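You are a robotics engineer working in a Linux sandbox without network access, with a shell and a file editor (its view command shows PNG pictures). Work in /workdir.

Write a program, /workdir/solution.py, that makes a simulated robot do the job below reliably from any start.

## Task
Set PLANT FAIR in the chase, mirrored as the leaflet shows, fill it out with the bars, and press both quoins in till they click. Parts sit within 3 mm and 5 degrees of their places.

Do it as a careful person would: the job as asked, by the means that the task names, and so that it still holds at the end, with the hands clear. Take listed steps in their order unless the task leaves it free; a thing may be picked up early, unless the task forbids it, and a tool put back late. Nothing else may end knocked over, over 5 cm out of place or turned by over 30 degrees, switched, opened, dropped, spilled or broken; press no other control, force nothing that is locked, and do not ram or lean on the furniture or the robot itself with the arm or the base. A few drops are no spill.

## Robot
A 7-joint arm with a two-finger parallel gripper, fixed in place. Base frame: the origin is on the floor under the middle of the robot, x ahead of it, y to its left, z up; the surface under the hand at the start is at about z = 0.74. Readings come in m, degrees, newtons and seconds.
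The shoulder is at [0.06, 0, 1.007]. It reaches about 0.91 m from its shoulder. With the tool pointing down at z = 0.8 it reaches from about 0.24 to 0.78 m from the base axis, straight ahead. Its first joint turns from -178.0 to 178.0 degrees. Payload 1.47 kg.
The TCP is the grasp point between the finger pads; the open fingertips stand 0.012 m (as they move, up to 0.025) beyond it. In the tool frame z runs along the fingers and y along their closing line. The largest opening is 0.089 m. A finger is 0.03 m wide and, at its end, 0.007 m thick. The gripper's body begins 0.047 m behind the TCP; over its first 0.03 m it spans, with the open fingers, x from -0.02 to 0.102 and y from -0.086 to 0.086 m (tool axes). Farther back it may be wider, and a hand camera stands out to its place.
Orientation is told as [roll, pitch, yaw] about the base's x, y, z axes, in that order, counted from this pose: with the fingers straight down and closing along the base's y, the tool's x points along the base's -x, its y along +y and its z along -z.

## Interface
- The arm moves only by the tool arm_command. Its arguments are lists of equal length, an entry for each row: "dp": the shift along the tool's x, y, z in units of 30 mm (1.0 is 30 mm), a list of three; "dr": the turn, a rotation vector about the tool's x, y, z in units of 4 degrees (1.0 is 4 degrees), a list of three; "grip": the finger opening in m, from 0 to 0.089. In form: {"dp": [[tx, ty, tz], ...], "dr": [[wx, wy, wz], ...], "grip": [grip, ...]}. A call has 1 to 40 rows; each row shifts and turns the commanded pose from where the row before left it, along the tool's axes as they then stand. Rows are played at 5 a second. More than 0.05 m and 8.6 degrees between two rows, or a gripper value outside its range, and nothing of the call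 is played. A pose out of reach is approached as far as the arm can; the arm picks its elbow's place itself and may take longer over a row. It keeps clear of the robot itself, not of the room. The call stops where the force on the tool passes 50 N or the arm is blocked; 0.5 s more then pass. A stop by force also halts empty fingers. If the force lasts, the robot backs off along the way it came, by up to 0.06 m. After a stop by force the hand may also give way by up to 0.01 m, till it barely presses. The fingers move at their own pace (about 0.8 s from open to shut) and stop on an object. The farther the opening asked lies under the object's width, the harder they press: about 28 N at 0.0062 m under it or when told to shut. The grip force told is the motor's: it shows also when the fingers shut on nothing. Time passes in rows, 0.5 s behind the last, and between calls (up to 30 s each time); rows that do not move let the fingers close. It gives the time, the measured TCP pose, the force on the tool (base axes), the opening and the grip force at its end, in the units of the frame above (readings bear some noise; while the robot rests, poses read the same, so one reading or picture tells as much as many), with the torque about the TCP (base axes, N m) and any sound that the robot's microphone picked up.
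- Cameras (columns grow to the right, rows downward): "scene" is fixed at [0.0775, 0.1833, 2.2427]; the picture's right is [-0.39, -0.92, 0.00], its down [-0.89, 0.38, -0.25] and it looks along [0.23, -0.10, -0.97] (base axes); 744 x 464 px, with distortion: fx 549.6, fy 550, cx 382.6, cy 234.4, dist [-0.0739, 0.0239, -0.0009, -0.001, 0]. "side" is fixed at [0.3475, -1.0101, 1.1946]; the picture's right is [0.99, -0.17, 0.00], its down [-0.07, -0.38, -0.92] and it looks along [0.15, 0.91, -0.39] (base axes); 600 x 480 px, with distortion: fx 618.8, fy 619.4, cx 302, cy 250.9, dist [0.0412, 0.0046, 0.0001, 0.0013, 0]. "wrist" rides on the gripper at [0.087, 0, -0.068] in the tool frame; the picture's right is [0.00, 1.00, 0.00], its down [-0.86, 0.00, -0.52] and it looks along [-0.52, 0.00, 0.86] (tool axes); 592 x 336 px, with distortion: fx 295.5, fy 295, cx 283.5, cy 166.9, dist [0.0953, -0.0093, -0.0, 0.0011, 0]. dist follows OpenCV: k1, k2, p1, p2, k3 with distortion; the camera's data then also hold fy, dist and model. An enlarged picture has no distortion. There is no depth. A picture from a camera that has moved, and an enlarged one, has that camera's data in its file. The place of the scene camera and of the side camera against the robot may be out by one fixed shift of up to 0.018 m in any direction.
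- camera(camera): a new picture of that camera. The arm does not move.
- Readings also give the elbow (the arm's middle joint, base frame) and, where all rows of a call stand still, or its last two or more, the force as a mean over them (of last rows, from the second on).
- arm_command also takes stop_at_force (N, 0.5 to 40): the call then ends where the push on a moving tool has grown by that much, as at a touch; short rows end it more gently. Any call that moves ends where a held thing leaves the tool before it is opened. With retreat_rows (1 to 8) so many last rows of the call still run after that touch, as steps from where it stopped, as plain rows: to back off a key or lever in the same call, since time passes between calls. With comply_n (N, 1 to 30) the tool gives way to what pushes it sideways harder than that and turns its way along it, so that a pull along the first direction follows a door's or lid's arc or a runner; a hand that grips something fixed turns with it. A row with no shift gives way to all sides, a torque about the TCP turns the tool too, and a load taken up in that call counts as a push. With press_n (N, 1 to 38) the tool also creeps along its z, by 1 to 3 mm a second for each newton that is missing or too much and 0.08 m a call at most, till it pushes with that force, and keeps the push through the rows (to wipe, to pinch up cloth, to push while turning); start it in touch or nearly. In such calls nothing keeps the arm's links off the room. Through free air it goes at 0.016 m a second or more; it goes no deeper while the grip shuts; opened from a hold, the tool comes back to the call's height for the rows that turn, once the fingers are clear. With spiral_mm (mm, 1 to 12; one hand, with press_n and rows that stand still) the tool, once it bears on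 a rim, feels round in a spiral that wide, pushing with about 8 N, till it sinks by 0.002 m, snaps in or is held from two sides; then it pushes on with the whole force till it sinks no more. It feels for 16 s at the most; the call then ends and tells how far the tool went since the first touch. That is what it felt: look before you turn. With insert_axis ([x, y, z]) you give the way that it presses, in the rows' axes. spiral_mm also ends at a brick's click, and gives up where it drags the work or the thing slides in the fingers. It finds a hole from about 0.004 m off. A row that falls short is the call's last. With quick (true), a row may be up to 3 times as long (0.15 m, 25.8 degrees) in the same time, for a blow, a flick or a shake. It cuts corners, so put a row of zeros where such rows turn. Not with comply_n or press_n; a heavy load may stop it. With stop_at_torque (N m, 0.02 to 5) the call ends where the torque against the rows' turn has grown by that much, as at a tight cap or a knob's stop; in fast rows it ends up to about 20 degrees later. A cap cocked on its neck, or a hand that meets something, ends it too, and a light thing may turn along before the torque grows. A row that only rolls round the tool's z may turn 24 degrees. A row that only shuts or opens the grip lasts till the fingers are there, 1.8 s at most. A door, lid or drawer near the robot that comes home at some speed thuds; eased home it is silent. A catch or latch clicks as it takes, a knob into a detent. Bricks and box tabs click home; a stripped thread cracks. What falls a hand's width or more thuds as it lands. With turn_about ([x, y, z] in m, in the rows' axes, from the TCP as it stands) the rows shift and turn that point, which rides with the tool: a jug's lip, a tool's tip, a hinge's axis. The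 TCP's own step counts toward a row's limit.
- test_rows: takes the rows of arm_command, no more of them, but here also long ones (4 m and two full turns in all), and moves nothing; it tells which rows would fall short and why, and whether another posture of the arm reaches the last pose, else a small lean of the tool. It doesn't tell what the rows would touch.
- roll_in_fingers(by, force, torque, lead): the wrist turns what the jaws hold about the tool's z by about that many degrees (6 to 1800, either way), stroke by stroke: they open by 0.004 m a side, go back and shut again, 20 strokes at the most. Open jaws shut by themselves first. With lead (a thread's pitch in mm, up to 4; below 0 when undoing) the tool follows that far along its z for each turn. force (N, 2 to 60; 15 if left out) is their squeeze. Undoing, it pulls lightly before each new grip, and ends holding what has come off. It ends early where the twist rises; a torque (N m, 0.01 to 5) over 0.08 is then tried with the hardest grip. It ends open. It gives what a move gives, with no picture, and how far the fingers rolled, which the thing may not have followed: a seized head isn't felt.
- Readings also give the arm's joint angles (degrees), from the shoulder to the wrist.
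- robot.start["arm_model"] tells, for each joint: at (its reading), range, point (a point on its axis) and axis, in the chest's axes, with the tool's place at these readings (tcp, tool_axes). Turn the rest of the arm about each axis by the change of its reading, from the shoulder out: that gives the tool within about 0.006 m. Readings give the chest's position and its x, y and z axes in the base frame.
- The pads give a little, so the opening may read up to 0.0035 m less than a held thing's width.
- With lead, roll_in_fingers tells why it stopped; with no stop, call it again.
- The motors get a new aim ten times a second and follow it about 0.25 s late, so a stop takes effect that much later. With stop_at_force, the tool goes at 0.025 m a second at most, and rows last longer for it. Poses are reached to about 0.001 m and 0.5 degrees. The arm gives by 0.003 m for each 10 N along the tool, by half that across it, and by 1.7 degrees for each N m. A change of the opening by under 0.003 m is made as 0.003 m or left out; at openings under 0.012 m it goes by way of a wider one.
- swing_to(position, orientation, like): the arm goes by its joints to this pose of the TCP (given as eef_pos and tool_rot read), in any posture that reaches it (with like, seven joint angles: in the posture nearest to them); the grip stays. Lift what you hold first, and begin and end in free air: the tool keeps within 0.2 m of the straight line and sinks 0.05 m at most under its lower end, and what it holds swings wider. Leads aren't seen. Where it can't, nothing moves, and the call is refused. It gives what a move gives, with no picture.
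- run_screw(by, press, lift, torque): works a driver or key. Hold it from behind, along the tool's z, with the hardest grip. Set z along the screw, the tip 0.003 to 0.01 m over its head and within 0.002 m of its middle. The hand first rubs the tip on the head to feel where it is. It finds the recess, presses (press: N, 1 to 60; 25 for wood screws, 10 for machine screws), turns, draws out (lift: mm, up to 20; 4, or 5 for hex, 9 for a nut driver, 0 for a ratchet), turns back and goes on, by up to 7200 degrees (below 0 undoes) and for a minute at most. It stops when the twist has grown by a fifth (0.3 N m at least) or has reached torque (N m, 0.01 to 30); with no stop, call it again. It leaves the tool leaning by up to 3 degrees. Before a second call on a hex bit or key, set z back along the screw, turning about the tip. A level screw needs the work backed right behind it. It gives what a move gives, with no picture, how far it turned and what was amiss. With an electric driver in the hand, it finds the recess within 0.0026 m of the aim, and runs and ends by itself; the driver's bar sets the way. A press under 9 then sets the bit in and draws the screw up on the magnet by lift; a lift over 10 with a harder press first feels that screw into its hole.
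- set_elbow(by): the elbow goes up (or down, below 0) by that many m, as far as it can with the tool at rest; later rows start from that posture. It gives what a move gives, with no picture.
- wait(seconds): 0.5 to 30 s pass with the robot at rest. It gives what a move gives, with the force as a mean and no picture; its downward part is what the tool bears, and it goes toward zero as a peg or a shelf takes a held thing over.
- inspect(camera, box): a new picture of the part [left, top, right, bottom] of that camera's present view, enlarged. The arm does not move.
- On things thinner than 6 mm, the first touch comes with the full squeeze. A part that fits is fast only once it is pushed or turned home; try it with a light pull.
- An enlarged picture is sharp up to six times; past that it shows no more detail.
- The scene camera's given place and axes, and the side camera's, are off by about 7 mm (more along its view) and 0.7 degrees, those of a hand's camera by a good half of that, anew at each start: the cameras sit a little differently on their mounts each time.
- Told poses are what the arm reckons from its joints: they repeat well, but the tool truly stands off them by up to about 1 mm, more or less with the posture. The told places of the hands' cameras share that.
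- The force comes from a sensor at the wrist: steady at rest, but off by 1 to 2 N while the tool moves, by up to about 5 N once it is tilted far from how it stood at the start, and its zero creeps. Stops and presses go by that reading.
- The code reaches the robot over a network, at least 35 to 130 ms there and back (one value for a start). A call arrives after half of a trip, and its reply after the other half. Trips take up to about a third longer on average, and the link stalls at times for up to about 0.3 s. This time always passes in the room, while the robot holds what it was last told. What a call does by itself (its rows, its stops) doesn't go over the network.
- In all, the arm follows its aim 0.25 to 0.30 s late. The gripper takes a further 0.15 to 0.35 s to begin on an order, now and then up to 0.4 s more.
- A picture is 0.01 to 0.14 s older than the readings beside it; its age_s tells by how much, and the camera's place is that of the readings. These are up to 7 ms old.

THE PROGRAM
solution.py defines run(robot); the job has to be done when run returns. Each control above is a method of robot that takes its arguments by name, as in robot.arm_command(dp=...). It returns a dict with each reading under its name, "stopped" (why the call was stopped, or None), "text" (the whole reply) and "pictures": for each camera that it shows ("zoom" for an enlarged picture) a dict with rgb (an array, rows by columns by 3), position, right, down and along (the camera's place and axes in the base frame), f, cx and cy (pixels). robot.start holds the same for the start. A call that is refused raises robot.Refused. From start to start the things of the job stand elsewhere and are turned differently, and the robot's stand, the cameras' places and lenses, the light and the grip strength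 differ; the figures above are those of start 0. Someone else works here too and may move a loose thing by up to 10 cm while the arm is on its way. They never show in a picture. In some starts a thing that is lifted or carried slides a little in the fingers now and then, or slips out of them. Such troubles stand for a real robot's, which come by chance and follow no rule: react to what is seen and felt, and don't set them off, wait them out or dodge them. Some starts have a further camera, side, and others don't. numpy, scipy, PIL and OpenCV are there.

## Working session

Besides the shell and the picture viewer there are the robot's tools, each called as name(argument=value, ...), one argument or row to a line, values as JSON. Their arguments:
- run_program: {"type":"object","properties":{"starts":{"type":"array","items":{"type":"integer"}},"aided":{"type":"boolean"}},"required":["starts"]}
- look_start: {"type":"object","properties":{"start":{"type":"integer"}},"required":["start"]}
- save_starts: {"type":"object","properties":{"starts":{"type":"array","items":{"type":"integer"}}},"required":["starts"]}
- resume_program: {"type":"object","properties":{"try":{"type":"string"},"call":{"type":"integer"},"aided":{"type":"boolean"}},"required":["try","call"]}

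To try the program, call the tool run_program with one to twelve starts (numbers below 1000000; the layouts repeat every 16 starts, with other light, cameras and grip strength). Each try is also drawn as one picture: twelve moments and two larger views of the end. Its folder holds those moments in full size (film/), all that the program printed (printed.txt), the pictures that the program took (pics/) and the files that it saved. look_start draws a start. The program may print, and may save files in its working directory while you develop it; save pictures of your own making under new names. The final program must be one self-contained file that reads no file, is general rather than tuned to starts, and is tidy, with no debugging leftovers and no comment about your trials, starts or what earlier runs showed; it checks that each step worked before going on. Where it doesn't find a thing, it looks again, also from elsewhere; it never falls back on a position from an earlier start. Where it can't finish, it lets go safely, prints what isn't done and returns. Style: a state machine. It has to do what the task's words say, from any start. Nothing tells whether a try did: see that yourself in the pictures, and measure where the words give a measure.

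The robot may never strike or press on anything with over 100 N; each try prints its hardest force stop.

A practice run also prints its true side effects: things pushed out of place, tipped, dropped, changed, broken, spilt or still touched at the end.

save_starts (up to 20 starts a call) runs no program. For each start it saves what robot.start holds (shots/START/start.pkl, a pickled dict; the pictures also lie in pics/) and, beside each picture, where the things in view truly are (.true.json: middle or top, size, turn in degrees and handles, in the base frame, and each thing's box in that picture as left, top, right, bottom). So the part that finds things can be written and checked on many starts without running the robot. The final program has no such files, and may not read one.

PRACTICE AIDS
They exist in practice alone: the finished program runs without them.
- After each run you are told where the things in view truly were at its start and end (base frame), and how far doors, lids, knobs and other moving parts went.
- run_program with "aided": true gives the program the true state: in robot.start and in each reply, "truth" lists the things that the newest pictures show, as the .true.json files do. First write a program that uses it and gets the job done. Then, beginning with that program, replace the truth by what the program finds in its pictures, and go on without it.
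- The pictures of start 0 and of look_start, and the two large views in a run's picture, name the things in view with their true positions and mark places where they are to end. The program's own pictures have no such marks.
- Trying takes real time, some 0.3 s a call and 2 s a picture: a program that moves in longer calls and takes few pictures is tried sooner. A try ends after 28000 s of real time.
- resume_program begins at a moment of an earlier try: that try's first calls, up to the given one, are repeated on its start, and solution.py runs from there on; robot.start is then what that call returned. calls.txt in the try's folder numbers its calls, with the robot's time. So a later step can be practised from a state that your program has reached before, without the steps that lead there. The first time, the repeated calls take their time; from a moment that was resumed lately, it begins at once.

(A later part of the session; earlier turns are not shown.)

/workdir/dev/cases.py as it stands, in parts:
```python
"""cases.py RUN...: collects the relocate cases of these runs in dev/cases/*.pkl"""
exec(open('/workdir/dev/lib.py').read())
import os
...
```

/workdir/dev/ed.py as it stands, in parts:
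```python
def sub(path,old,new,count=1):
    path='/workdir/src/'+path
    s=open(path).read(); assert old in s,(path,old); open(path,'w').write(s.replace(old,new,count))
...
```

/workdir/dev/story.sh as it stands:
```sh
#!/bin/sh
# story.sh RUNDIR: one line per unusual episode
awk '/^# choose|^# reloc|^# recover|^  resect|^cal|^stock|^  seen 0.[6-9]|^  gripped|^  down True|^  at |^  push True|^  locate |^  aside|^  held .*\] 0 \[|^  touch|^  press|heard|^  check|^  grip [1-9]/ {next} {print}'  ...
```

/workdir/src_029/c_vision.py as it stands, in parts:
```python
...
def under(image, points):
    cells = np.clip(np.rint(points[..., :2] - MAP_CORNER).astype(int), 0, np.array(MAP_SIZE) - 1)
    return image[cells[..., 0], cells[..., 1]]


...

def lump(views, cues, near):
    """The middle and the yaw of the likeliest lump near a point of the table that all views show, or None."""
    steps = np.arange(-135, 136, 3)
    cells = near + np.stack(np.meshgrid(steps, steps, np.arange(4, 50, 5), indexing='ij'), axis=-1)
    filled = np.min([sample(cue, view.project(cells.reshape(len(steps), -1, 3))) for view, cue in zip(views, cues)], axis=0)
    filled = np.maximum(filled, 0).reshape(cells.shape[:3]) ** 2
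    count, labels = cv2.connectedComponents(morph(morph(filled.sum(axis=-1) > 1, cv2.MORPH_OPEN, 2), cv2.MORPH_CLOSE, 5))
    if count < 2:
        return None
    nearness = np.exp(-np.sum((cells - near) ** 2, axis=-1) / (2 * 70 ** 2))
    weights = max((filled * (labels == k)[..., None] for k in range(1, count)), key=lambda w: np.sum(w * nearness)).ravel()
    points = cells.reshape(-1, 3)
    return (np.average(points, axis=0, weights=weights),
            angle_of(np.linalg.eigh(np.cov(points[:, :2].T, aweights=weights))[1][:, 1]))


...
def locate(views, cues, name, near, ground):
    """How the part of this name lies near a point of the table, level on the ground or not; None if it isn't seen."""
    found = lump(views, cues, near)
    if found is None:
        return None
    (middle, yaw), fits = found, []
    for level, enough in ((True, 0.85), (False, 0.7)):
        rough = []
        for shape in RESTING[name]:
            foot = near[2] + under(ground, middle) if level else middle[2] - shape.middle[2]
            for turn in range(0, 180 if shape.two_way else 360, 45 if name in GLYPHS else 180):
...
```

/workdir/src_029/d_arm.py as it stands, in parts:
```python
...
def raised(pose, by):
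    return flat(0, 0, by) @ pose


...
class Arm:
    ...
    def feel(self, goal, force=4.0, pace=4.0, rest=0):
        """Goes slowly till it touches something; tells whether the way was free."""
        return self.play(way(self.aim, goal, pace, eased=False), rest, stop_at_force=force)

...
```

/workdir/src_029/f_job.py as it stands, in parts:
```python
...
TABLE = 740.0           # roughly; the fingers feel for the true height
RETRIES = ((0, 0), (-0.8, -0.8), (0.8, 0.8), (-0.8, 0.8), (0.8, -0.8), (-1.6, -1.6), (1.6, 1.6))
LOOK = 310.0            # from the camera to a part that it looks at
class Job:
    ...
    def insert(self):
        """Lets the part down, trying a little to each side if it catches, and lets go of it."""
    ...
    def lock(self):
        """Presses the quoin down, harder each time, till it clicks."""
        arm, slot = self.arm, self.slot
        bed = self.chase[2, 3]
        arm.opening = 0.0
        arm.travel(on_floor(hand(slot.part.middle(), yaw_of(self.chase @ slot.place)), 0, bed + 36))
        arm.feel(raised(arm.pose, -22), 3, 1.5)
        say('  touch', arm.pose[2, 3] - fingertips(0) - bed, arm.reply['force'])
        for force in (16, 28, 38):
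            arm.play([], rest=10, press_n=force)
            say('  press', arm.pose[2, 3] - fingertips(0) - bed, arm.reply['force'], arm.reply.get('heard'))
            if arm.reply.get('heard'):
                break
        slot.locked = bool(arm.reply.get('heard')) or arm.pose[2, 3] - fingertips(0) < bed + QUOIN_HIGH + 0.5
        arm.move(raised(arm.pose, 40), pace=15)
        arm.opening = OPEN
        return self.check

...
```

run_program(
  starts=[40,41,42,43,44,45,46,35],
)

```text
start 40: the program ran to its end; ended at 1221 s after 684 calls; force stops 0; side effects: none; picture: runs/030_start40/film.png
truly, at the start (base frame, m): long metal bar middle [0.665, -0.523, 0.749], turned -94.0 degrees; short metal bar middle [0.565, -0.393, 0.749], turned -142.0 degrees; red reglet middle [0.457, -0.552, 0.749], turned 39.0 degrees; short wooden bar middle [0.425, -0.098, 0.749], turned 144.0 degrees; long wooden bar middle [0.702, -0.314, 0.749], turned 67.0 degrees; wood type t block middle [0.411, 0.008, 0.752], turned 133.0 degrees; wood type n block middle [0.816, 0.195, 0.752], turned -45.0 degrees; wood type a block middle [0.532, 0.12, 0.752], turned 105.0 degrees; wood type l block middle [0.689, 0.376, 0.752], turned 49.0 degrees; wood type p block middle [0.398, 0.223, 0.752], turned 162.0 degrees; flower ornament middle [0.515, 0.302, 0.752], turned 47.0 degrees; wood type r block middle [0.544, 0.462, 0.752], turned 83.0 degrees; wood type i block middle [0.65, 0.317, 0.752], turned 56.0 degrees; wood type a block middle [0.454, 0.154, 0.752], turned -43.0 degrees; wood type f block middle [0.701, 0.224, 0.752], turned -179.0 degrees; flower ornament middle [0.472, 0.434, 0.752], turned 111.0 degrees
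truly, at the end (base frame, m): long metal bar middle [0.663, -0.06, 0.757], turned -90.0 degrees; short metal bar middle [0.593, 0.02, 0.757], turned -180.0 degrees; red reglet middle [0.602, -0.063, 0.757], turned 90.0 degrees; short wooden bar middle [0.593, -0.143, 0.757], turned -180.0 degrees; long wooden bar middle [0.544, -0.063, 0.757], turned 90.0 degrees; wood type t block middle [0.629, -0.006, 0.76], turned -90.0 degrees; wood type n block middle [0.629, -0.035, 0.76], turned -90.0 degrees; wood type a block middle [0.574, -0.072, 0.76], turned -90.0 degrees; wood type l block middle [0.629, -0.095, 0.76], turned -90.0 degrees; wood type p block middle [0.629, -0.12, 0.76], turned -90.0 degrees; flower ornament middle [0.574, -0.003, 0.76], turned 90.0 degrees; wood type r block middle [0.574, -0.028, 0.76], turned -90.0 degrees; wood type i block middle [0.574, -0.049, 0.76], turned 90.0 degrees; wood type a block middle [0.629, -0.067, 0.76], turned -90.0 degrees; wood type f block middle [0.574, -0.101, 0.76], turned -90.0 degrees; flower ornament middle [0.574, -0.124, 0.76], turned 90.0 degrees
Setback: a part has slipped out of the fingers
Setback: a part has slipped out of the fingers
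The forme is set and both quoins have clicked.

start 41: the program ran to its end; ended at 1231 s after 670 calls; force stops 0; side effects: none; picture: runs/030_start41/film.png
truly, at the start (base frame, m): long metal bar middle [0.694, -0.424, 0.749], turned -166.0 degrees; short metal bar middle [0.666, -0.263, 0.749], turned -1.0 degrees; red reglet middle [0.455, -0.17, 0.749], turned -1.0 degrees; short wooden bar middle [0.506, -0.234, 0.749], turned -150.0 degrees; long wooden bar middle [0.565, -0.339, 0.749], turned 14.0 degrees; wood type t block middle [0.743, 0.142, 0.752], turned 104.0 degrees; wood type n block middle [0.842, 0.254, 0.752], turned -122.0 degrees; wood type a block middle [0.583, 0.252, 0.752], turned 18.0 degrees; wood type l block middle [0.541, 0.467, 0.752], turned -15.0 degrees; wood type p block middle [0.431, 0.452, 0.752], turned 118.0 degrees; flower ornament middle [0.721, 0.281, 0.752], turned -30.0 degrees; wood type r block middle [0.754, 0.375, 0.752], turned -28.0 degrees; wood type i block middle [0.542, 0.341, 0.752], turned -57.0 degrees; wood type a block middle [0.437, 0.022, 0.752], turned -118.0 degrees; wood type f block middle [0.744, 0.499, 0.752], turned -84.0 degrees; flower ornament middle [0.616, 0.383, 0.752], turned 153.0 degrees
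truly, at the end (base frame, m): long metal bar middle [0.663, -0.01, 0.757], turned -90.0 degrees; short metal bar middle [0.593, 0.07, 0.757], turned 0.0 degrees; red reglet middle [0.602, -0.013, 0.757], turned 90.0 degrees; short wooden bar middle [0.593, -0.094, 0.757], turned 180.0 degrees; long wooden bar middle [0.545, -0.014, 0.757], turned 90.0 degrees; wood type t block middle [0.629, 0.044, 0.76], turned -90.0 degrees; wood type n block middle [0.629, 0.015, 0.76], turned -90.0 degrees; wood type a block middle [0.574, -0.023, 0.76], turned -90.0 degrees; wood type l block middle [0.629, -0.045, 0.76], turned -90.0 degrees; wood type p block middle [0.629, -0.071, 0.76], turned -90.0 degrees; flower ornament middle [0.574, -0.074, 0.76], turned 90.0 degrees; wood type r block middle [0.574, 0.022, 0.76], turned -90.0 degrees; wood type i block middle [0.574, 0.001, 0.76], turned -90.0 degrees; wood type a block middle [0.629, -0.017, 0.76], turned -90.0 degrees; wood type f block middle [0.574, -0.052, 0.76], turned -90.0 degrees; flower ornament middle [0.574, 0.047, 0.76], turned 90.0 degrees
Setback: the fingers missed the long metal bar
Setback: a part has slipped out of the fingers
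Setback: a part has slipped out of the fingers
The forme is set and both quoins have clicked.

start 42: the program ran to its end; ended at 1077 s after 615 calls; force stops 0; side effects: none; picture: runs/030_start42/film.png
truly, at the start (base frame, m): long metal bar middle [0.479, -0.474, 0.749], turned 52.0 degrees; short metal bar middle [0.75, -0.442, 0.749], turned -52.0 degrees; red reglet middle [0.654, -0.276, 0.749], turned -2.0 degrees; short wooden bar middle [0.603, -0.197, 0.749], turned -163.0 degrees; long wooden bar middle [0.633, -0.328, 0.749], turned -174.0 degrees; wood type t block middle [0.532, 0.375, 0.752], turned 146.0 degrees; wood type n block middle [0.633, 0.252, 0.752], turned -173.0 degrees; wood type a block middle [0.843, 0.32, 0.752], turned 141.0 degrees; wood type l block middle [0.78, -0.013, 0.752], turned -166.0 degrees; wood type p block middle [0.438, 0.106, 0.752], turned -49.0 degrees; flower ornament middle [0.547, 0.455, 0.752], turned 135.0 degrees; wood type r block middle [0.514, 0.256, 0.752], turned -116.0 degrees; wood type i block middle [0.786, 0.18, 0.752], turned -7.0 degrees; wood type a block middle [0.467, 0.364, 0.752], turned 109.0 degrees; wood type f block middle [0.392, 0.185, 0.752], turned 67.0 degrees; flower ornament middle [0.599, 0.317, 0.752], turned 167.0 degrees
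truly, at the end (base frame, m): long metal bar middle [0.663, -0.011, 0.757], turned 90.0 degrees; short metal bar middle [0.593, 0.07, 0.757], turned 0.0 degrees; red reglet middle [0.602, -0.013, 0.757], turned 90.0 degrees; short wooden bar middle [0.592, -0.093, 0.757], turned -180.0 degrees; long wooden bar middle [0.544, -0.013, 0.757], turned -90.0 degrees; wood type t block middle [0.629, 0.044, 0.76], turned -90.0 degrees; wood type n block middle [0.629, 0.015, 0.76], turned 90.0 degrees; wood type a block middle [0.574, -0.023, 0.76], turned -90.0 degrees; wood type l block middle [0.629, -0.045, 0.76], turned -90.0 degrees; wood type p block middle [0.629, -0.07, 0.76], turned -90.0 degrees; flower ornament middle [0.574, -0.074, 0.76], turned 90.0 degrees; wood type r block middle [0.574, 0.022, 0.76], turned -90.0 degrees; wood type i block middle [0.574, 0.001, 0.76], turned -90.0 degrees; wood type a block middle [0.629, -0.017, 0.76], turned -90.0 degrees; wood type f block middle [0.574, -0.051, 0.76], turned -90.0 degrees; flower ornament middle [0.574, 0.047, 0.76], turned 90.0 degrees
Setback: a part has slipped out of the fingers
Setback: a part has slipped out of the fingers
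The forme is set and both quoins have clicked.

start 43: the program ran to its end; ended at 1254 s after 722 calls; force stops 0; side effects: none; picture: runs/030_start43/film.png
truly, at the start (base frame, m): long metal bar middle [0.569, -0.525, 0.749], turned -141.0 degrees; short metal bar middle [0.774, -0.462, 0.749], turned -84.0 degrees; red reglet middle [0.61, -0.398, 0.749], turned 3.0 degrees; short wooden bar middle [0.44, -0.246, 0.749], turned 32.0 degrees; long wooden bar middle [0.564, -0.342, 0.749], turned 0.0 degrees; wood type t block middle [0.446, 0.072, 0.752], turned 18.0 degrees; wood type n block middle [0.521, 0.12, 0.752], turned 8.0 degrees; wood type a block middle [0.425, 0.407, 0.752], turned -7.0 degrees; wood type l block middle [0.66, 0.261, 0.752], turned -177.0 degrees; wood type p block middle [0.423, 0.259, 0.752], turned 3.0 degrees; flower ornament middle [0.743, 0.252, 0.752], turned -54.0 degrees; wood type r block middle [0.55, 0.305, 0.752], turned 5.0 degrees; wood type i block middle [0.622, 0.147, 0.752], turned 84.0 degrees; wood type a block middle [0.601, 0.203, 0.752], turned -167.0 degrees; wood type f block middle [0.736, 0.45, 0.752], turned -69.0 degrees; flower ornament middle [0.758, 0.035, 0.752], turned -172.0 degrees
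truly, at the end (base frame, m): long metal bar middle [0.663, -0.06, 0.757], turned -90.0 degrees; short metal bar middle [0.592, 0.02, 0.757], turned 0.0 degrees; red reglet middle [0.602, -0.064, 0.757], turned 90.0 degrees; short wooden bar middle [0.593, -0.143, 0.757], turned 0.0 degrees; long wooden bar middle [0.544, -0.063, 0.757], turned 90.0 degrees; wood type t block middle [0.629, -0.006, 0.76], turned -90.0 degrees; wood type n block middle [0.629, -0.035, 0.76], turned -90.0 degrees; wood type a block middle [0.629, -0.067, 0.76], turned -90.0 degrees; wood type l block middle [0.629, -0.095, 0.76], turned -90.0 degrees; wood type p block middle [0.629, -0.12, 0.76], turned -90.0 degrees; flower ornament middle [0.574, -0.003, 0.76], turned -90.0 degrees; wood type r block middle [0.574, -0.028, 0.76], turned -90.0 degrees; wood type i block middle [0.574, -0.049, 0.76], turned 90.0 degrees; wood type a block middle [0.574, -0.073, 0.76], turned -90.0 degrees; wood type f block middle [0.574, -0.101, 0.76], turned -90.0 degrees; flower ornament middle [0.574, -0.124, 0.76], turned 90.0 degrees
Setback: the fingers missed the flower
The forme is set and both quoins have clicked.

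start 44: the program ran to its end; ended at 1291 s after 699 calls; force stops 0; side effects: none; picture: runs/030_start44/film.png
truly, at the start (base frame, m): long metal bar middle [0.705, -0.304, 0.749], turned -175.0 degrees; short metal bar middle [0.74, -0.188, 0.749], turned -32.0 degrees; red reglet middle [0.539, -0.149, 0.749], turned -40.0 degrees; short wooden bar middle [0.411, 0.088, 0.749], turned 90.0 degrees; long wooden bar middle [0.45, -0.295, 0.749], turned -47.0 degrees; wood type t block middle [0.492, 0.364, 0.752], turned -162.0 degrees; wood type n block middle [0.71, 0.468, 0.752], turned -146.0 degrees; wood type a block middle [0.838, 0.388, 0.752], turned -43.0 degrees; wood type l block middle [0.628, 0.372, 0.752], turned 7.0 degrees; wood type p block middle [0.383, 0.241, 0.752], turned 97.0 degrees; flower ornament middle [0.358, 0.486, 0.752], turned -73.0 degrees; wood type r block middle [0.548, 0.284, 0.752], turned 117.0 degrees; wood type i block middle [0.541, 0.378, 0.752], turned -7.0 degrees; wood type a block middle [0.705, 0.378, 0.752], turned 142.0 degrees; wood type f block middle [0.592, 0.457, 0.752], turned -44.0 degrees; flower ornament middle [0.719, 0.544, 0.752], turned 165.0 degrees
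truly, at the end (base frame, m): long metal bar middle [0.663, 0.09, 0.757], turned -90.0 degrees; short metal bar middle [0.593, 0.17, 0.757], turned 0.0 degrees; red reglet middle [0.602, 0.087, 0.757], turned -90.0 degrees; short wooden bar middle [0.592, 0.007, 0.757], turned 0.0 degrees; long wooden bar middle [0.544, 0.087, 0.757], turned -90.0 degrees; wood type t block middle [0.629, 0.144, 0.76], turned -90.0 degrees; wood type n block middle [0.629, 0.115, 0.76], turned -90.0 degrees; wood type a block middle [0.574, 0.077, 0.76], turned -90.0 degrees; wood type l block middle [0.629, 0.055, 0.76], turned -90.0 degrees; wood type p block middle [0.629, 0.03, 0.76], turned -90.0 degrees; flower ornament middle [0.574, 0.147, 0.76], turned -90.0 degrees; wood type r block middle [0.574, 0.122, 0.76], turned -90.0 degrees; wood type i block middle [0.574, 0.101, 0.76], turned -90.0 degrees; wood type a block middle [0.629, 0.083, 0.76], turned -90.0 degrees; wood type f block middle [0.574, 0.049, 0.76], turned -90.0 degrees; flower ornament middle [0.574, 0.026, 0.76], turned 90.0 degrees
Setback: the fingers missed the T
The forme is set and both quoins have clicked.

start 45: the program ran to its end; ended at 1163 s after 668 calls; force stops 0; side effects: none; picture: runs/030_start45/film.png
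truly, at the start (base frame, m): long metal bar middle [0.423, -0.367, 0.749], turned -27.0 degrees; short metal bar middle [0.781, -0.423, 0.749], turned 155.0 degrees; red reglet middle [0.438, -0.488, 0.749], turned -19.0 degrees; short wooden bar middle [0.571, -0.224, 0.749], turned -3.0 degrees; long wooden bar middle [0.45, -0.202, 0.749], turned -105.0 degrees; wood type t block middle [0.503, 0.47, 0.752], turned -20.0 degrees; wood type n block middle [0.716, 0.258, 0.752], turned 99.0 degrees; wood type a block middle [0.516, 0.207, 0.752], turned -31.0 degrees; wood type l block middle [0.415, 0.386, 0.752], turned 70.0 degrees; wood type p block middle [0.542, 0.4, 0.752], turned 130.0 degrees; flower ornament middle [0.604, 0.257, 0.752], turned 27.0 degrees; wood type r block middle [0.571, 0.325, 0.752], turned -94.0 degrees; wood type i block middle [0.698, 0.316, 0.752], turned 68.0 degrees; wood type a block middle [0.72, 0.428, 0.752], turned 141.0 degrees; wood type f block middle [0.798, 0.323, 0.752], turned 155.0 degrees; flower ornament middle [0.345, 0.136, 0.752], turned 141.0 degrees
truly, at the end (base frame, m): long metal bar middle [0.663, -0.01, 0.757], turned 90.0 degrees; short metal bar middle [0.592, 0.07, 0.757], turned 180.0 degrees; red reglet middle [0.602, -0.014, 0.757], turned 90.0 degrees; short wooden bar middle [0.593, -0.093, 0.757], turned 1.0 degrees; long wooden bar middle [0.544, -0.013, 0.757], turned -90.0 degrees; wood type t block middle [0.629, 0.044, 0.76], turned -90.0 degrees; wood type n block middle [0.629, 0.015, 0.76], turned 90.0 degrees; wood type a block middle [0.629, -0.017, 0.76], turned -90.0 degrees; wood type l block middle [0.629, -0.045, 0.76], turned -90.0 degrees; wood type p block middle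 [0.629, -0.07, 0.76], turned -90.0 degrees; flower ornament middle [0.574, -0.074, 0.76], turned -90.0 degrees; wood type r block middle [0.574, 0.022, 0.76], turned -90.0 degrees; wood type i block middle [0.574, 0.001, 0.76], turned 90.0 degrees; wood type a block middle [0.574, -0.023, 0.76], turned -90.0 degrees; wood type f block middle [0.574, -0.051, 0.76], turned -90.0 degrees; flower ornament middle [0.574, 0.047, 0.76], turned 90.0 degrees
Setback: a part has slipped out of the fingers
The forme is set and both quoins have clicked.

start 46: the program ran to its end; ended at 1214 s after 676 calls; force stops 0; side effects: none; picture: runs/030_start46/film.png
truly, at the start (base frame, m): long metal bar middle [0.683, -0.264, 0.749], turned 152.0 degrees; short metal bar middle [0.597, -0.002, 0.749], turned 15.0 degrees; red reglet middle [0.584, -0.1, 0.749], turned -42.0 degrees; short wooden bar middle [0.852, -0.185, 0.749], turned 133.0 degrees; long wooden bar middle [0.497, -0.154, 0.749], turned 94.0 degrees; wood type t block middle [0.662, 0.467, 0.752], turned 149.0 degrees; wood type n block middle [0.604, 0.541, 0.752], turned 63.0 degrees; wood type a block middle [0.532, 0.432, 0.752], turned 59.0 degrees; wood type l block middle [0.463, 0.48, 0.752], turned 75.0 degrees; wood type p block middle [0.749, 0.195, 0.752], turned -126.0 degrees; flower ornament middle [0.318, 0.472, 0.752], turned -112.0 degrees; wood type r block middle [0.325, 0.397, 0.752], turned -145.0 degrees; wood type i block middle [0.436, 0.184, 0.752], turned -93.0 degrees; wood type a block middle [0.413, 0.348, 0.752], turned -76.0 degrees; wood type f block middle [0.511, 0.567, 0.752], turned 78.0 degrees; flower ornament middle [0.65, 0.617, 0.752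], turned 81.0 degrees
truly, at the end (base frame, m): long metal bar middle [0.663, 0.19, 0.757], turned -90.0 degrees; short metal bar middle [0.593, 0.27, 0.757], turned 0.0 degrees; red reglet middle [0.602, 0.187, 0.757], turned -90.0 degrees; short wooden bar middle [0.593, 0.107, 0.757], turned -180.0 degrees; long wooden bar middle [0.544, 0.187, 0.757], turned 90.0 degrees; wood type t block middle [0.629, 0.244, 0.76], turned -90.0 degrees; wood type n block middle [0.629, 0.215, 0.76], turned 90.0 degrees; wood type a block middle [0.574, 0.177, 0.76], turned -90.0 degrees; wood type l block middle [0.629, 0.155, 0.76], turned -90.0 degrees; wood type p block middle [0.629, 0.13, 0.76], turned -90.0 degrees; flower ornament middle [0.574, 0.247, 0.76], turned -90.0 degrees; wood type r block middle [0.574, 0.222, 0.76], turned -90.0 degrees; wood type i block middle [0.574, 0.201, 0.76], turned -90.0 degrees; wood type a block middle [0.629, 0.183, 0.76], turned -90.0 degrees; wood type f block middle [0.574, 0.149, 0.76], turned -90.0 degrees; flower ornament middle [0.574, 0.126, 0.76], turned 90.0 degrees
Setback: a part has slipped out of the fingers
Setback: a part has slipped out of the fingers
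The forme is set and both quoins have clicked.

start 35: the program ran to its end; ended at 1152 s after 647 calls; force stops 0; side effects: none; picture: runs/030_start35/film.png
truly, at the start (base frame, m): long metal bar middle [0.436, -0.226, 0.749], turned -14.0 degrees; short metal bar middle [0.581, -0.143, 0.749], turned 0.0 degrees; red reglet middle [0.578, -0.402, 0.749], turned -33.0 degrees; short wooden bar middle [0.517, -0.089, 0.749], turned 17.0 degrees; long wooden bar middle [0.617, -0.19, 0.749], turned 2.0 degrees; wood type t block middle [0.717, 0.512, 0.752], turned -6.0 degrees; wood type n block middle [0.6, 0.513, 0.752], turned 73.0 degrees; wood type a block middle [0.498, 0.48, 0.752], turned 158.0 degrees; wood type l block middle [0.431, 0.155, 0.752], turned 83.0 degrees; wood type p block middle [0.782, 0.251, 0.752], turned 47.0 degrees; flower ornament middle [0.755, 0.318, 0.752], turned 40.0 degrees; wood type r block middle [0.39, 0.543, 0.752], turned -8.0 degrees; wood type i block middle [0.6, 0.398, 0.752], turned 36.0 degrees; wood type a block middle [0.426, 0.224, 0.752], turned -75.0 degrees; wood type f block middle [0.774, 0.086, 0.752], turned -8.0 degrees; flower ornament middle [0.58, 0.317, 0.752], turned 35.0 degrees
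truly, at the end (base frame, m): long metal bar middle [0.663, 0.09, 0.757], turned 90.0 degrees; short metal bar middle [0.592, 0.17, 0.757], turned 0.0 degrees; red reglet middle [0.602, 0.086, 0.757], turned 90.0 degrees; short wooden bar middle [0.592, 0.006, 0.757], turned 0.0 degrees; long wooden bar middle [0.544, 0.087, 0.757], turned 90.0 degrees; wood type t block middle [0.629, 0.144, 0.76], turned -90.0 degrees; wood type n block middle [0.629, 0.115, 0.76], turned 90.0 degrees; wood type a block middle [0.574, 0.077, 0.76], turned -90.0 degrees; wood type l block middle [0.629, 0.055, 0.76], turned -90.0 degrees; wood type p block middle [0.629, 0.029, 0.76], turned -90.0 degrees; flower ornament middle [0.574, 0.026, 0.76], turned 90.0 degrees; wood type r block middle [0.574, 0.122, 0.76], turned -90.0 degrees; wood type i block middle [0.574, 0.101, 0.76], turned 90.0 degrees; wood type a block middle [0.629, 0.083, 0.76], turned -90.0 degrees; wood type f block middle [0.574, 0.049, 0.76], turned -90.0 degrees; flower ornament middle [0.574, 0.147, 0.76], turned 90.0 degrees
Setback: the fingers missed the T
The forme is set and both quoins have clicked.
```

```bash
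cd /workdir; for s in 40 41 42 43 44 45 46 35; do echo -n "$s: "; dev/story.sh 030_start$s | cut -c1-700; done; grep -h "  press" runs/030*/trace.txt | awk '{print $2,$5,$6}' | tr '\n' ';'
```

```text
40: Lmetal Smetal T N MISPLACED N True N:nudge True A L DROP @(18,175,-8 l0) L P reglet flower slid1( 0.32 -0.22 -3.04) R I slid1(-0. -0.34 -3.67) A F flower Lwooden catch( 0.34 -1.72 17.8 ) catch(-0.46 -2.36 13.8 ) Swooden Lquoin Squoin:fetch DROP @T(79,-71,16 l0) Squoin catch( 0.33 0.55 14.4 ) # finish call 681 t 1212.5 
41: Lmetal:fetch  grip 0.0 24.6 [-0.48 0.31 0.56] [-0.1, 0.0, 0.1] SETBACK the fingers missed the Lmetal @(-3,-377,-8 l0) Lmetal catch(-17.84 0.07 15.38) Smetal slid1(-0.62 0.2 -2.55) T slid1(-0.01 0.36 -3.22) N A L P slid1( 0.08 0.02 -2.85) reglet flower R:fetch DROP @(137,371,-8 l0) R I A F flower Lwooden catch( 0.68 -1.17 18.7 ) Swooden Lquoin Squoin:turn Squoin:turn DROP @T(15,-206,-8 l0) Squoin catch(-0.31 0.3 14.3 ) # finish call 667 t 1223.6 
42: Lmetal DROP @(-125,-463,-8 l0) Lmetal slid1( 0.37 0.25 -0.44) Smetal catch( -0.04 -18.16 2.9 ) T N A L P reglet flower R I A F flower DROP @(-58,464,-8 l0) flower catch(-1.23 -1.28 18.02) Lwooden catch( 0.84 -0.96 18.6 ) catch( 0.45 -2.26 12.9 ) Swooden Lquoin Squoin # finish call 612 t 1070.6 
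43: Lmetal Smetal:fetch # search call 113 t 188.9 Smetal T N A L P reglet flower:fetch  grip 0.0 20.6 [-0.38 0.13 0.49] [0.2, 0.3, 0.3] SETBACK the fingers missed the flower @T(225,97,10 l33) NO GRASP flower flower R I catch(-0.82 -1.54 18.45) A F NO GRASP flower # search call 487 t 851.2 flower Lwooden catch( 0.43 -1.29 18.8 ) Swooden Lquoin Squoin # finish call 719 t 1246.3 
44: Lmetal  push False [-0.58 0.14 -0.5 ] [-0.6, 0.2, -0.2] Smetal T  grip 0.0 41.6 [ 0.39 -0.66 -0.91] [0.2, -0.1, 0.0] SETBACK the fingers missed the T @(-162,314,-8 l0) T N A L P reglet flower R I A:drag True @(177,281,-8 l0) A F flower Lwooden catch( 0.83 -1.28 18.9 ) Swooden catch( 0.31 0.06 16.4 ) catch(-0.08 -0.84 16.5 ) catch( 1.05 0.54 17.1 ) catch(-0.09 0.53 16.71) catch( 0.9 -1.01 14.99) Lquoin Squoin # finish call 696 t 1284.1 
45: Lmetal Smetal catch( 0.03 -17.92 1.8 ) T N A L P reglet @(-156,-471,-8 l0) reglet flower R I A DROP @(-7,155,-3 l16) A F flower Lwooden catch( 0.82 -1.58 13.9 ) Swooden catch( 0.37 -0.09 15. ) Lquoin Squoin catch(-0.01 0.25 14.9 ) # finish call 665 t 1156.8 
46: Lmetal catch(-19.07 0.27 -0.05) Smetal T N A DROP @(-181,135,-8 l0) A L P reglet flower R I A F:fetch DROP @T(-173,242,-8 l0) F:turn @T(-175,237,-8 l0) F flower Lwooden Swooden Lquoin catch( 0.02 -0.16 14. ) Squoin # finish call 673 t 1208.0 
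35: Lmetal catch(-18.08 0.06 3.75) Smetal T  grip 0.0 41.6 [0.8 0.16 0.29] [0.4, 0.4, 0.1] SETBACK the fingers missed the T @(-165,337,-8 l0) T N A L P reglet flower R I A F flower Lwooden Swooden Lquoin Squoin # finish call 644 t 1145.6 
22.2 15.8] None;21.0 28.6] snap;22.2 15.1] None;21.9 27.7] None;21.1 36.9] snap;[ 0.3 ];21.7 16.1] None;20.7 29.7] snap;21.9 15.6] None;20.9 27.4] snap;22.0 15.3] None;21.0 27.7] snap;22.1 15.7] None;21.0 28.2] snap;21.7 15.6] None;20.5 28.2] snap;21.8 15.6] None;20.8 27.6] snap;22.4 17.0] None;21.4 28.0] snap;22.3 14.0] None;22.2 28.0] None;21.1 37.9] snap;[-7.87 [1.0, -0.1,;21.5 16.4] snap;22.2 17.1] None;21.0 27.8] snap;22.3 14.9] None;21.1 28.7] snap;21.0 16.2] snap;20.8 16.3] snap;22.0 14.8] None;21.1 29.0] snap;
```

View /workdir/runs/030_start44/film.png

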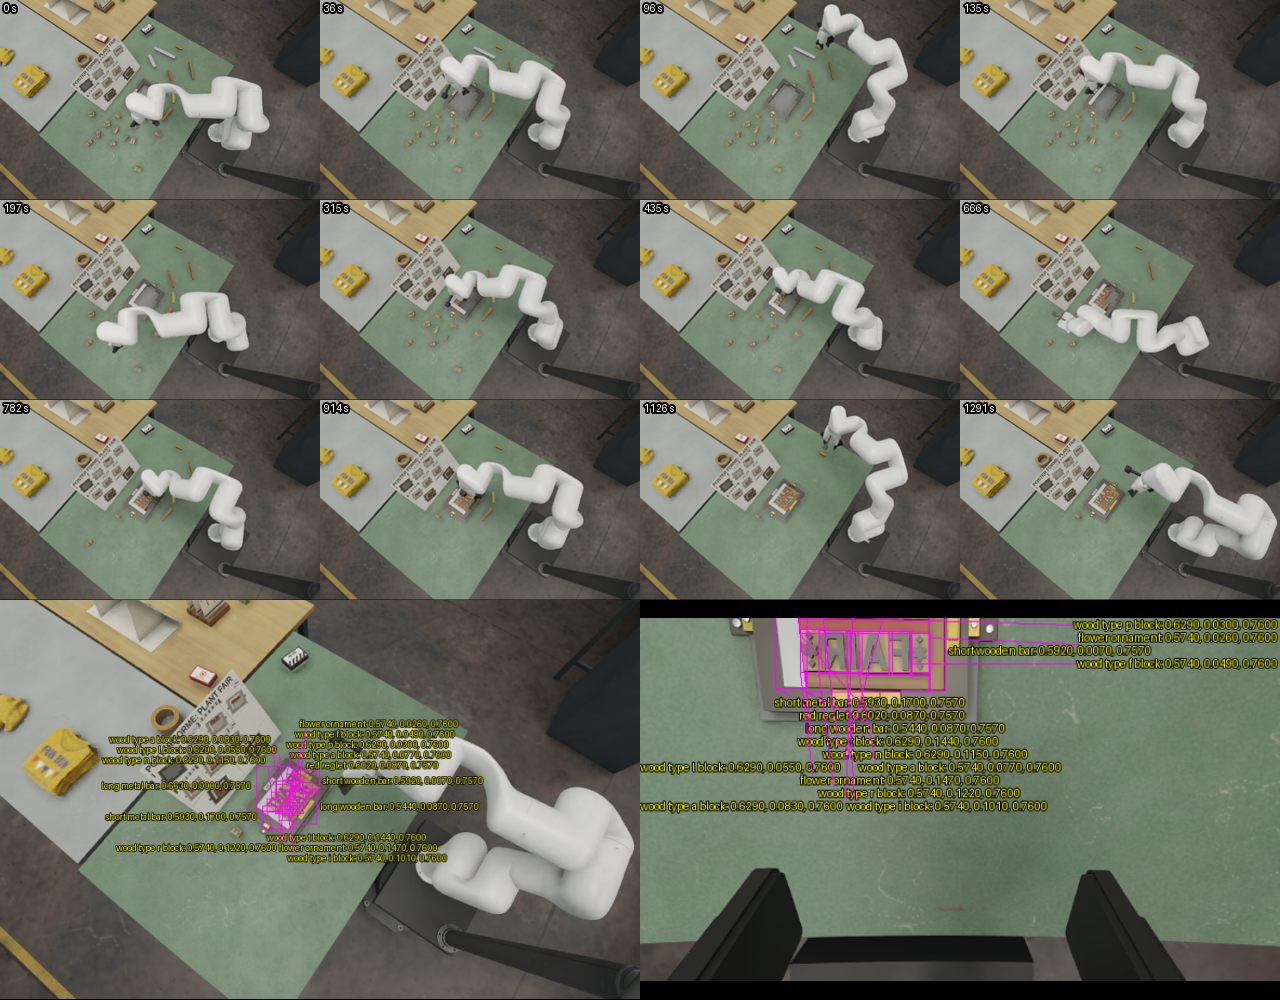

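```bash
cd /workdir && f=runs/030_start43/trace.txt; n=$(grep -n "# search call 113" $f | cut -d: -f1); sed -n "$((n-8)),$((n+8))p" $f | cut -c1-170; echo ...; n=$(grep -n "missed the flower" $f | cut -d: -f1); sed -n "$((n-5)),$((n+9))p" $f | cut -c1-170; echo ...;  n=$(grep -n "# search call 487" $f | cut -d: -f1); sed -n "$((n-3)),$((n+8))p" $f | cut -c1-170
```

```text
  seen 0.76 [0.16 0.   0.  ] 0.05
# choose call 98 t 159.1
short metal bar fetch [842.07 -32.59 770.76 -31.56  38.34 -23.56] 50.6 6.25
  grip 25.3 24.6 [ 1.17 -1.3  -1.43] [-0.4, 0.4, 2.5]
  aside [632.1  -47.56 770.76 -31.73  38.27 -23.67] [ 489.07 -475.43  742.17] [ -0.07   0.27 100.76]
# relocate call 107 t 180.9
  locate True [('None', 3.58, 3010, 0), ('[-90   0   0]', 2.1, 2631, 0), ('[-90   0   0]', 2.1, 2631, 0)] 0.68
  locate False [('None', 3.49, 3010, 0), ('None', 3.41, 3102, 2), ('[-90   0   0]', 2.42, 2999, 90)] 0.68
# search call 113 t 188.9
stock 21 AAEFILNPRTffllrsss [(array([ 250.5, -173.5]), array([13.,  7.])), (array([ 701.5, -699.5]), array([107.,  55.])), (array([1029.,  165.]), array([14., 10.]))]
# choose call 137 t 218.4
short metal bar set [640.23 -47.93 767.51 -30.91   0.     0.  ] 36.6 3.0
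  seen 0.9 [0.37 0.39 0.  ] -0.09
# choose call 141 t 232.0
short metal bar set [639.72 -47.94 767.51 -30.99   0.     0.  ] 36.6 3.0
  grip 25.3 24.6 [-0.02 -0.15  0.41] [0.5, 0.0, 0.8]
  gripped 0.97 [ 0.95 -0.1   0.  ]
...
flower fetch [699.25   2.78 767.59 -85.23   0.     0.  ] 29.6 3.0
  seen 0.89 [-0.22  0.49  0.  ] 0.14
# choose call 308 t 509.0
flower fetch [699.71   2.8  767.59 -85.1    0.     0.  ] 26.6 3.0
  grip 0.0 20.6 [-0.38  0.13  0.49] [0.2, 0.3, 0.3]
SETBACK the fingers missed the flower
# recover call 313 t 519.8
# relocate call 316 t 524.7
  locate True [('[90  0  0]', 2.66, 863, 0), ('[-90   0   0]', 2.59, 838, 0), ('[-90   0   0]', 2.57, 863, 0)] 0.63
  locate False [('[-90   0   0]', 3.47, 1171, 34), ('[-90   0   0]', 3.41, 1156, 33), ('[-90   0   0]', 3.21, 1196, 54)] 0.8
  located [-90   0   0] [225.82  97.86  10.17] -92.8 33.56
# choose call 322 t 533.2
NO GRASP flower
flower fetch [727.96  20.28 768.99 -74.72   3.16 -11.58] 53.6 5.59
  seen 0.87 [0.13 0.4  0.  ] 0.67
...
  at [0.79 0.36 5.31] [ 0.1 -0.  -0.1] [-1.5, 0.3, 0.8] False
# choose call 487 t 851.2
NO GRASP flower
# search call 487 t 851.2
stock 7 Efllss [(array([ 247. , -177.5]), array([13.,  8.]))]
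# choose call 511 t 875.3
flower fetch [701.36   7.   767.59 -89.46   0.     0.  ] 32.6 3.0
  seen 0.89 [-0.17 -0.15  0.  ] 0.08
# choose call 515 t 884.9
flower fetch [701.2    7.01 767.59 -89.4    0.     0.  ] 32.6 3.0
  grip 20.7 20.6 [ 0.44 -0.18  0.39] [0.2, 0.0, 0.6]
  aside [640.    21.   767.59 -89.67   0.     0.  ] [657.85 229.46 738.91] [ -0.18  -0.26 -68.8 ]
```

```bash
cd /workdir && cat > /tmp/e6.py <<'EOF'
import sys; sys.path.insert(0,'/workdir/dev')
from ed import *
sub('c_vision.py','def lump(views, cues, near):','def lump(views, cues, near, ground):')
sub('c_vision.py','''    filled = np.maximum(filled, 0).reshape(cells.shape[:3]) ** 2
''','''    filled = np.maximum(filled, 0).reshape(cells.shape[:3]) ** 2 * (under(ground, cells) < cells[..., 2] - near[2] + 25)
''')
sub('c_vision.py','found = lump(views, cues, near)','found = lump(views, cues, near, ground)')
sub('f_job.py','''RETRIES = ((0, 0), (-0.8, -0.8), (0.8, 0.8), (-0.8, 0.8), (0.8, -0.8), (-1.6, -1.6), (1.6, 1.6))''',
'''RETRIES = 0.8 * np.array([(0, 0), (-1, -1), (1, 1), (-1, 1), (1, -1),
                          (-2, 0), (0, -2), (2, 0), (0, 2), (-2, -2), (2, -2), (-2, 2), (2, 2)])''')
sub('f_job.py','''            if arm.reply.get('heard'):
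                break
        slot.locked''','''            if arm.reply.get('heard'):
                break
        else:
            arm.feel(raised(arm.aim, -4), 7, 0.5)
        slot.locked''')
EOF
python3 /tmp/e6.py; cat dev/cases.py; cat dev/t26.py; ls dev/cases* | wc -l
```

```text
"""cases.py RUN...: collects the relocate cases of these runs in dev/cases/*.pkl"""
exec(open('/workdir/dev/lib.py').read())
import os
os.makedirs('/workdir/dev/cases',exist_ok=True)
def shape_of(name,up): return [sh for sh in RESTING[name] if str(sh.upright)==str(up)][0]
for run in sys.argv[1:]:
    C,S=load(run); ref=None; fix=None; names=[s.name for s in forme()]
    for k,(n,s) in enumerate(S[:-1]):
        nxt=S[k+1][1]
        ns=[i for i in range(s['call']+1,nxt['call']+1) if C[i][0]=='inspect']
        if s.get('fixtures') is not None: fix=s['fixtures']
        if n=='check' and S[k+1][0]=='choose': ref=ns
        if n=='relocate':
            near=np.append(s['leads'][-1][:2],s['table'])
            known=[(p[0],p[1],p[2]) for p in s['parts'] if p[0]!='oddment']+[(nm,None,p) for nm,p in zip(names,s['done']) if p is not None]
            by=np.all(np.abs(apply(inverse(s['chase']),near)[:2])<(130,190))
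            for j in range(0,len(ns),2):
                pic=lambda i:C[i][2]['pictures']['zoom']
                pickle.dump(dict(views=[pic(i) for i in ns[j:j+2]],refs=[pic(i) for i in ref] if by and j==0 else None,known=known,near=near,name=s['slot'],mount=s['mount'],grey=s['grey'],chase=s['chase'],fix=fix,truth=C[ns[j]][2].get('truth')),open(f'/workdir/dev/cases/{run}_{ns[j]:04d}.pkl','wb'))
exec(open('/workdir/dev/lib.py').read())
import os
from multiprocessing import Pool
cv2.setNumThreads(1)
def one(f):
    c,views,cues=case(f); t=time.process_time()
    p=locate(views,cues,c['name'],c['near'],c['ground'])
    t=time.process_time()-t
    if p is None: return f,c['name'],None,t
    return f,c['name'],(p.shape.upright,p.pose,edge_support(views,p.shape,p.pose)[1].mean(),evidence(views,p),p.lean(),p.bottom()-c['near'][2]),t
fs=sorted(glob.glob('/workdir/dev/cases/*'+(sys.argv[2] if len(sys.argv)>2 else '')+'*.pkl'))
with Pool(2) as pool: R=pool.map(one,fs,1)
pickle.dump(R,open(f'/workdir/dev/res_{sys.argv[1]}.pkl','wb'))
for f,n,r,t in R:
    if r is None or r[2]<0.84 or r[4]>0: print(os.path.basename(f)[:-4],n,r and (str(r[0]),*[round(float(x),2) for x in r[2:]]),round(t,1))
print(len(R),np.mean([t for *_,t in R]))
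91
```

```bash
cd /workdir && mv dev/cases dev/cases_old && sed -i "s/if n=='relocate':/if n=='relocate' and S[k-1][0] in ('recover','approach','check'):/; s/<(130,190))/<(110,140))/" dev/cases.py && python3 dev/cases.py 028_start32 028_start33 028_start34 028_start36 030_start40 030_start41 030_start42 030_start43 030_start44 030_start45 030_start46 030_start35 && ls dev/cases | wc -l && (timeout 560 python3 dev/t26.py new > /tmp/new.txt; tail -1 /tmp/new.txt; grep "None [0-9]\|_start43" /tmp/new.txt; awk '{print}' /tmp/new.txt | grep -c .)
```

```text
64
64 9.837050770968752
028_start32_0643 A None 0.0
028_start32_0649 A None 0.0
028_start36_0775 long wooden bar None 0.0
030_start43_0320 flower ('None', 0.94, 1.97, 0.0, 0.0) 7.1
30
```

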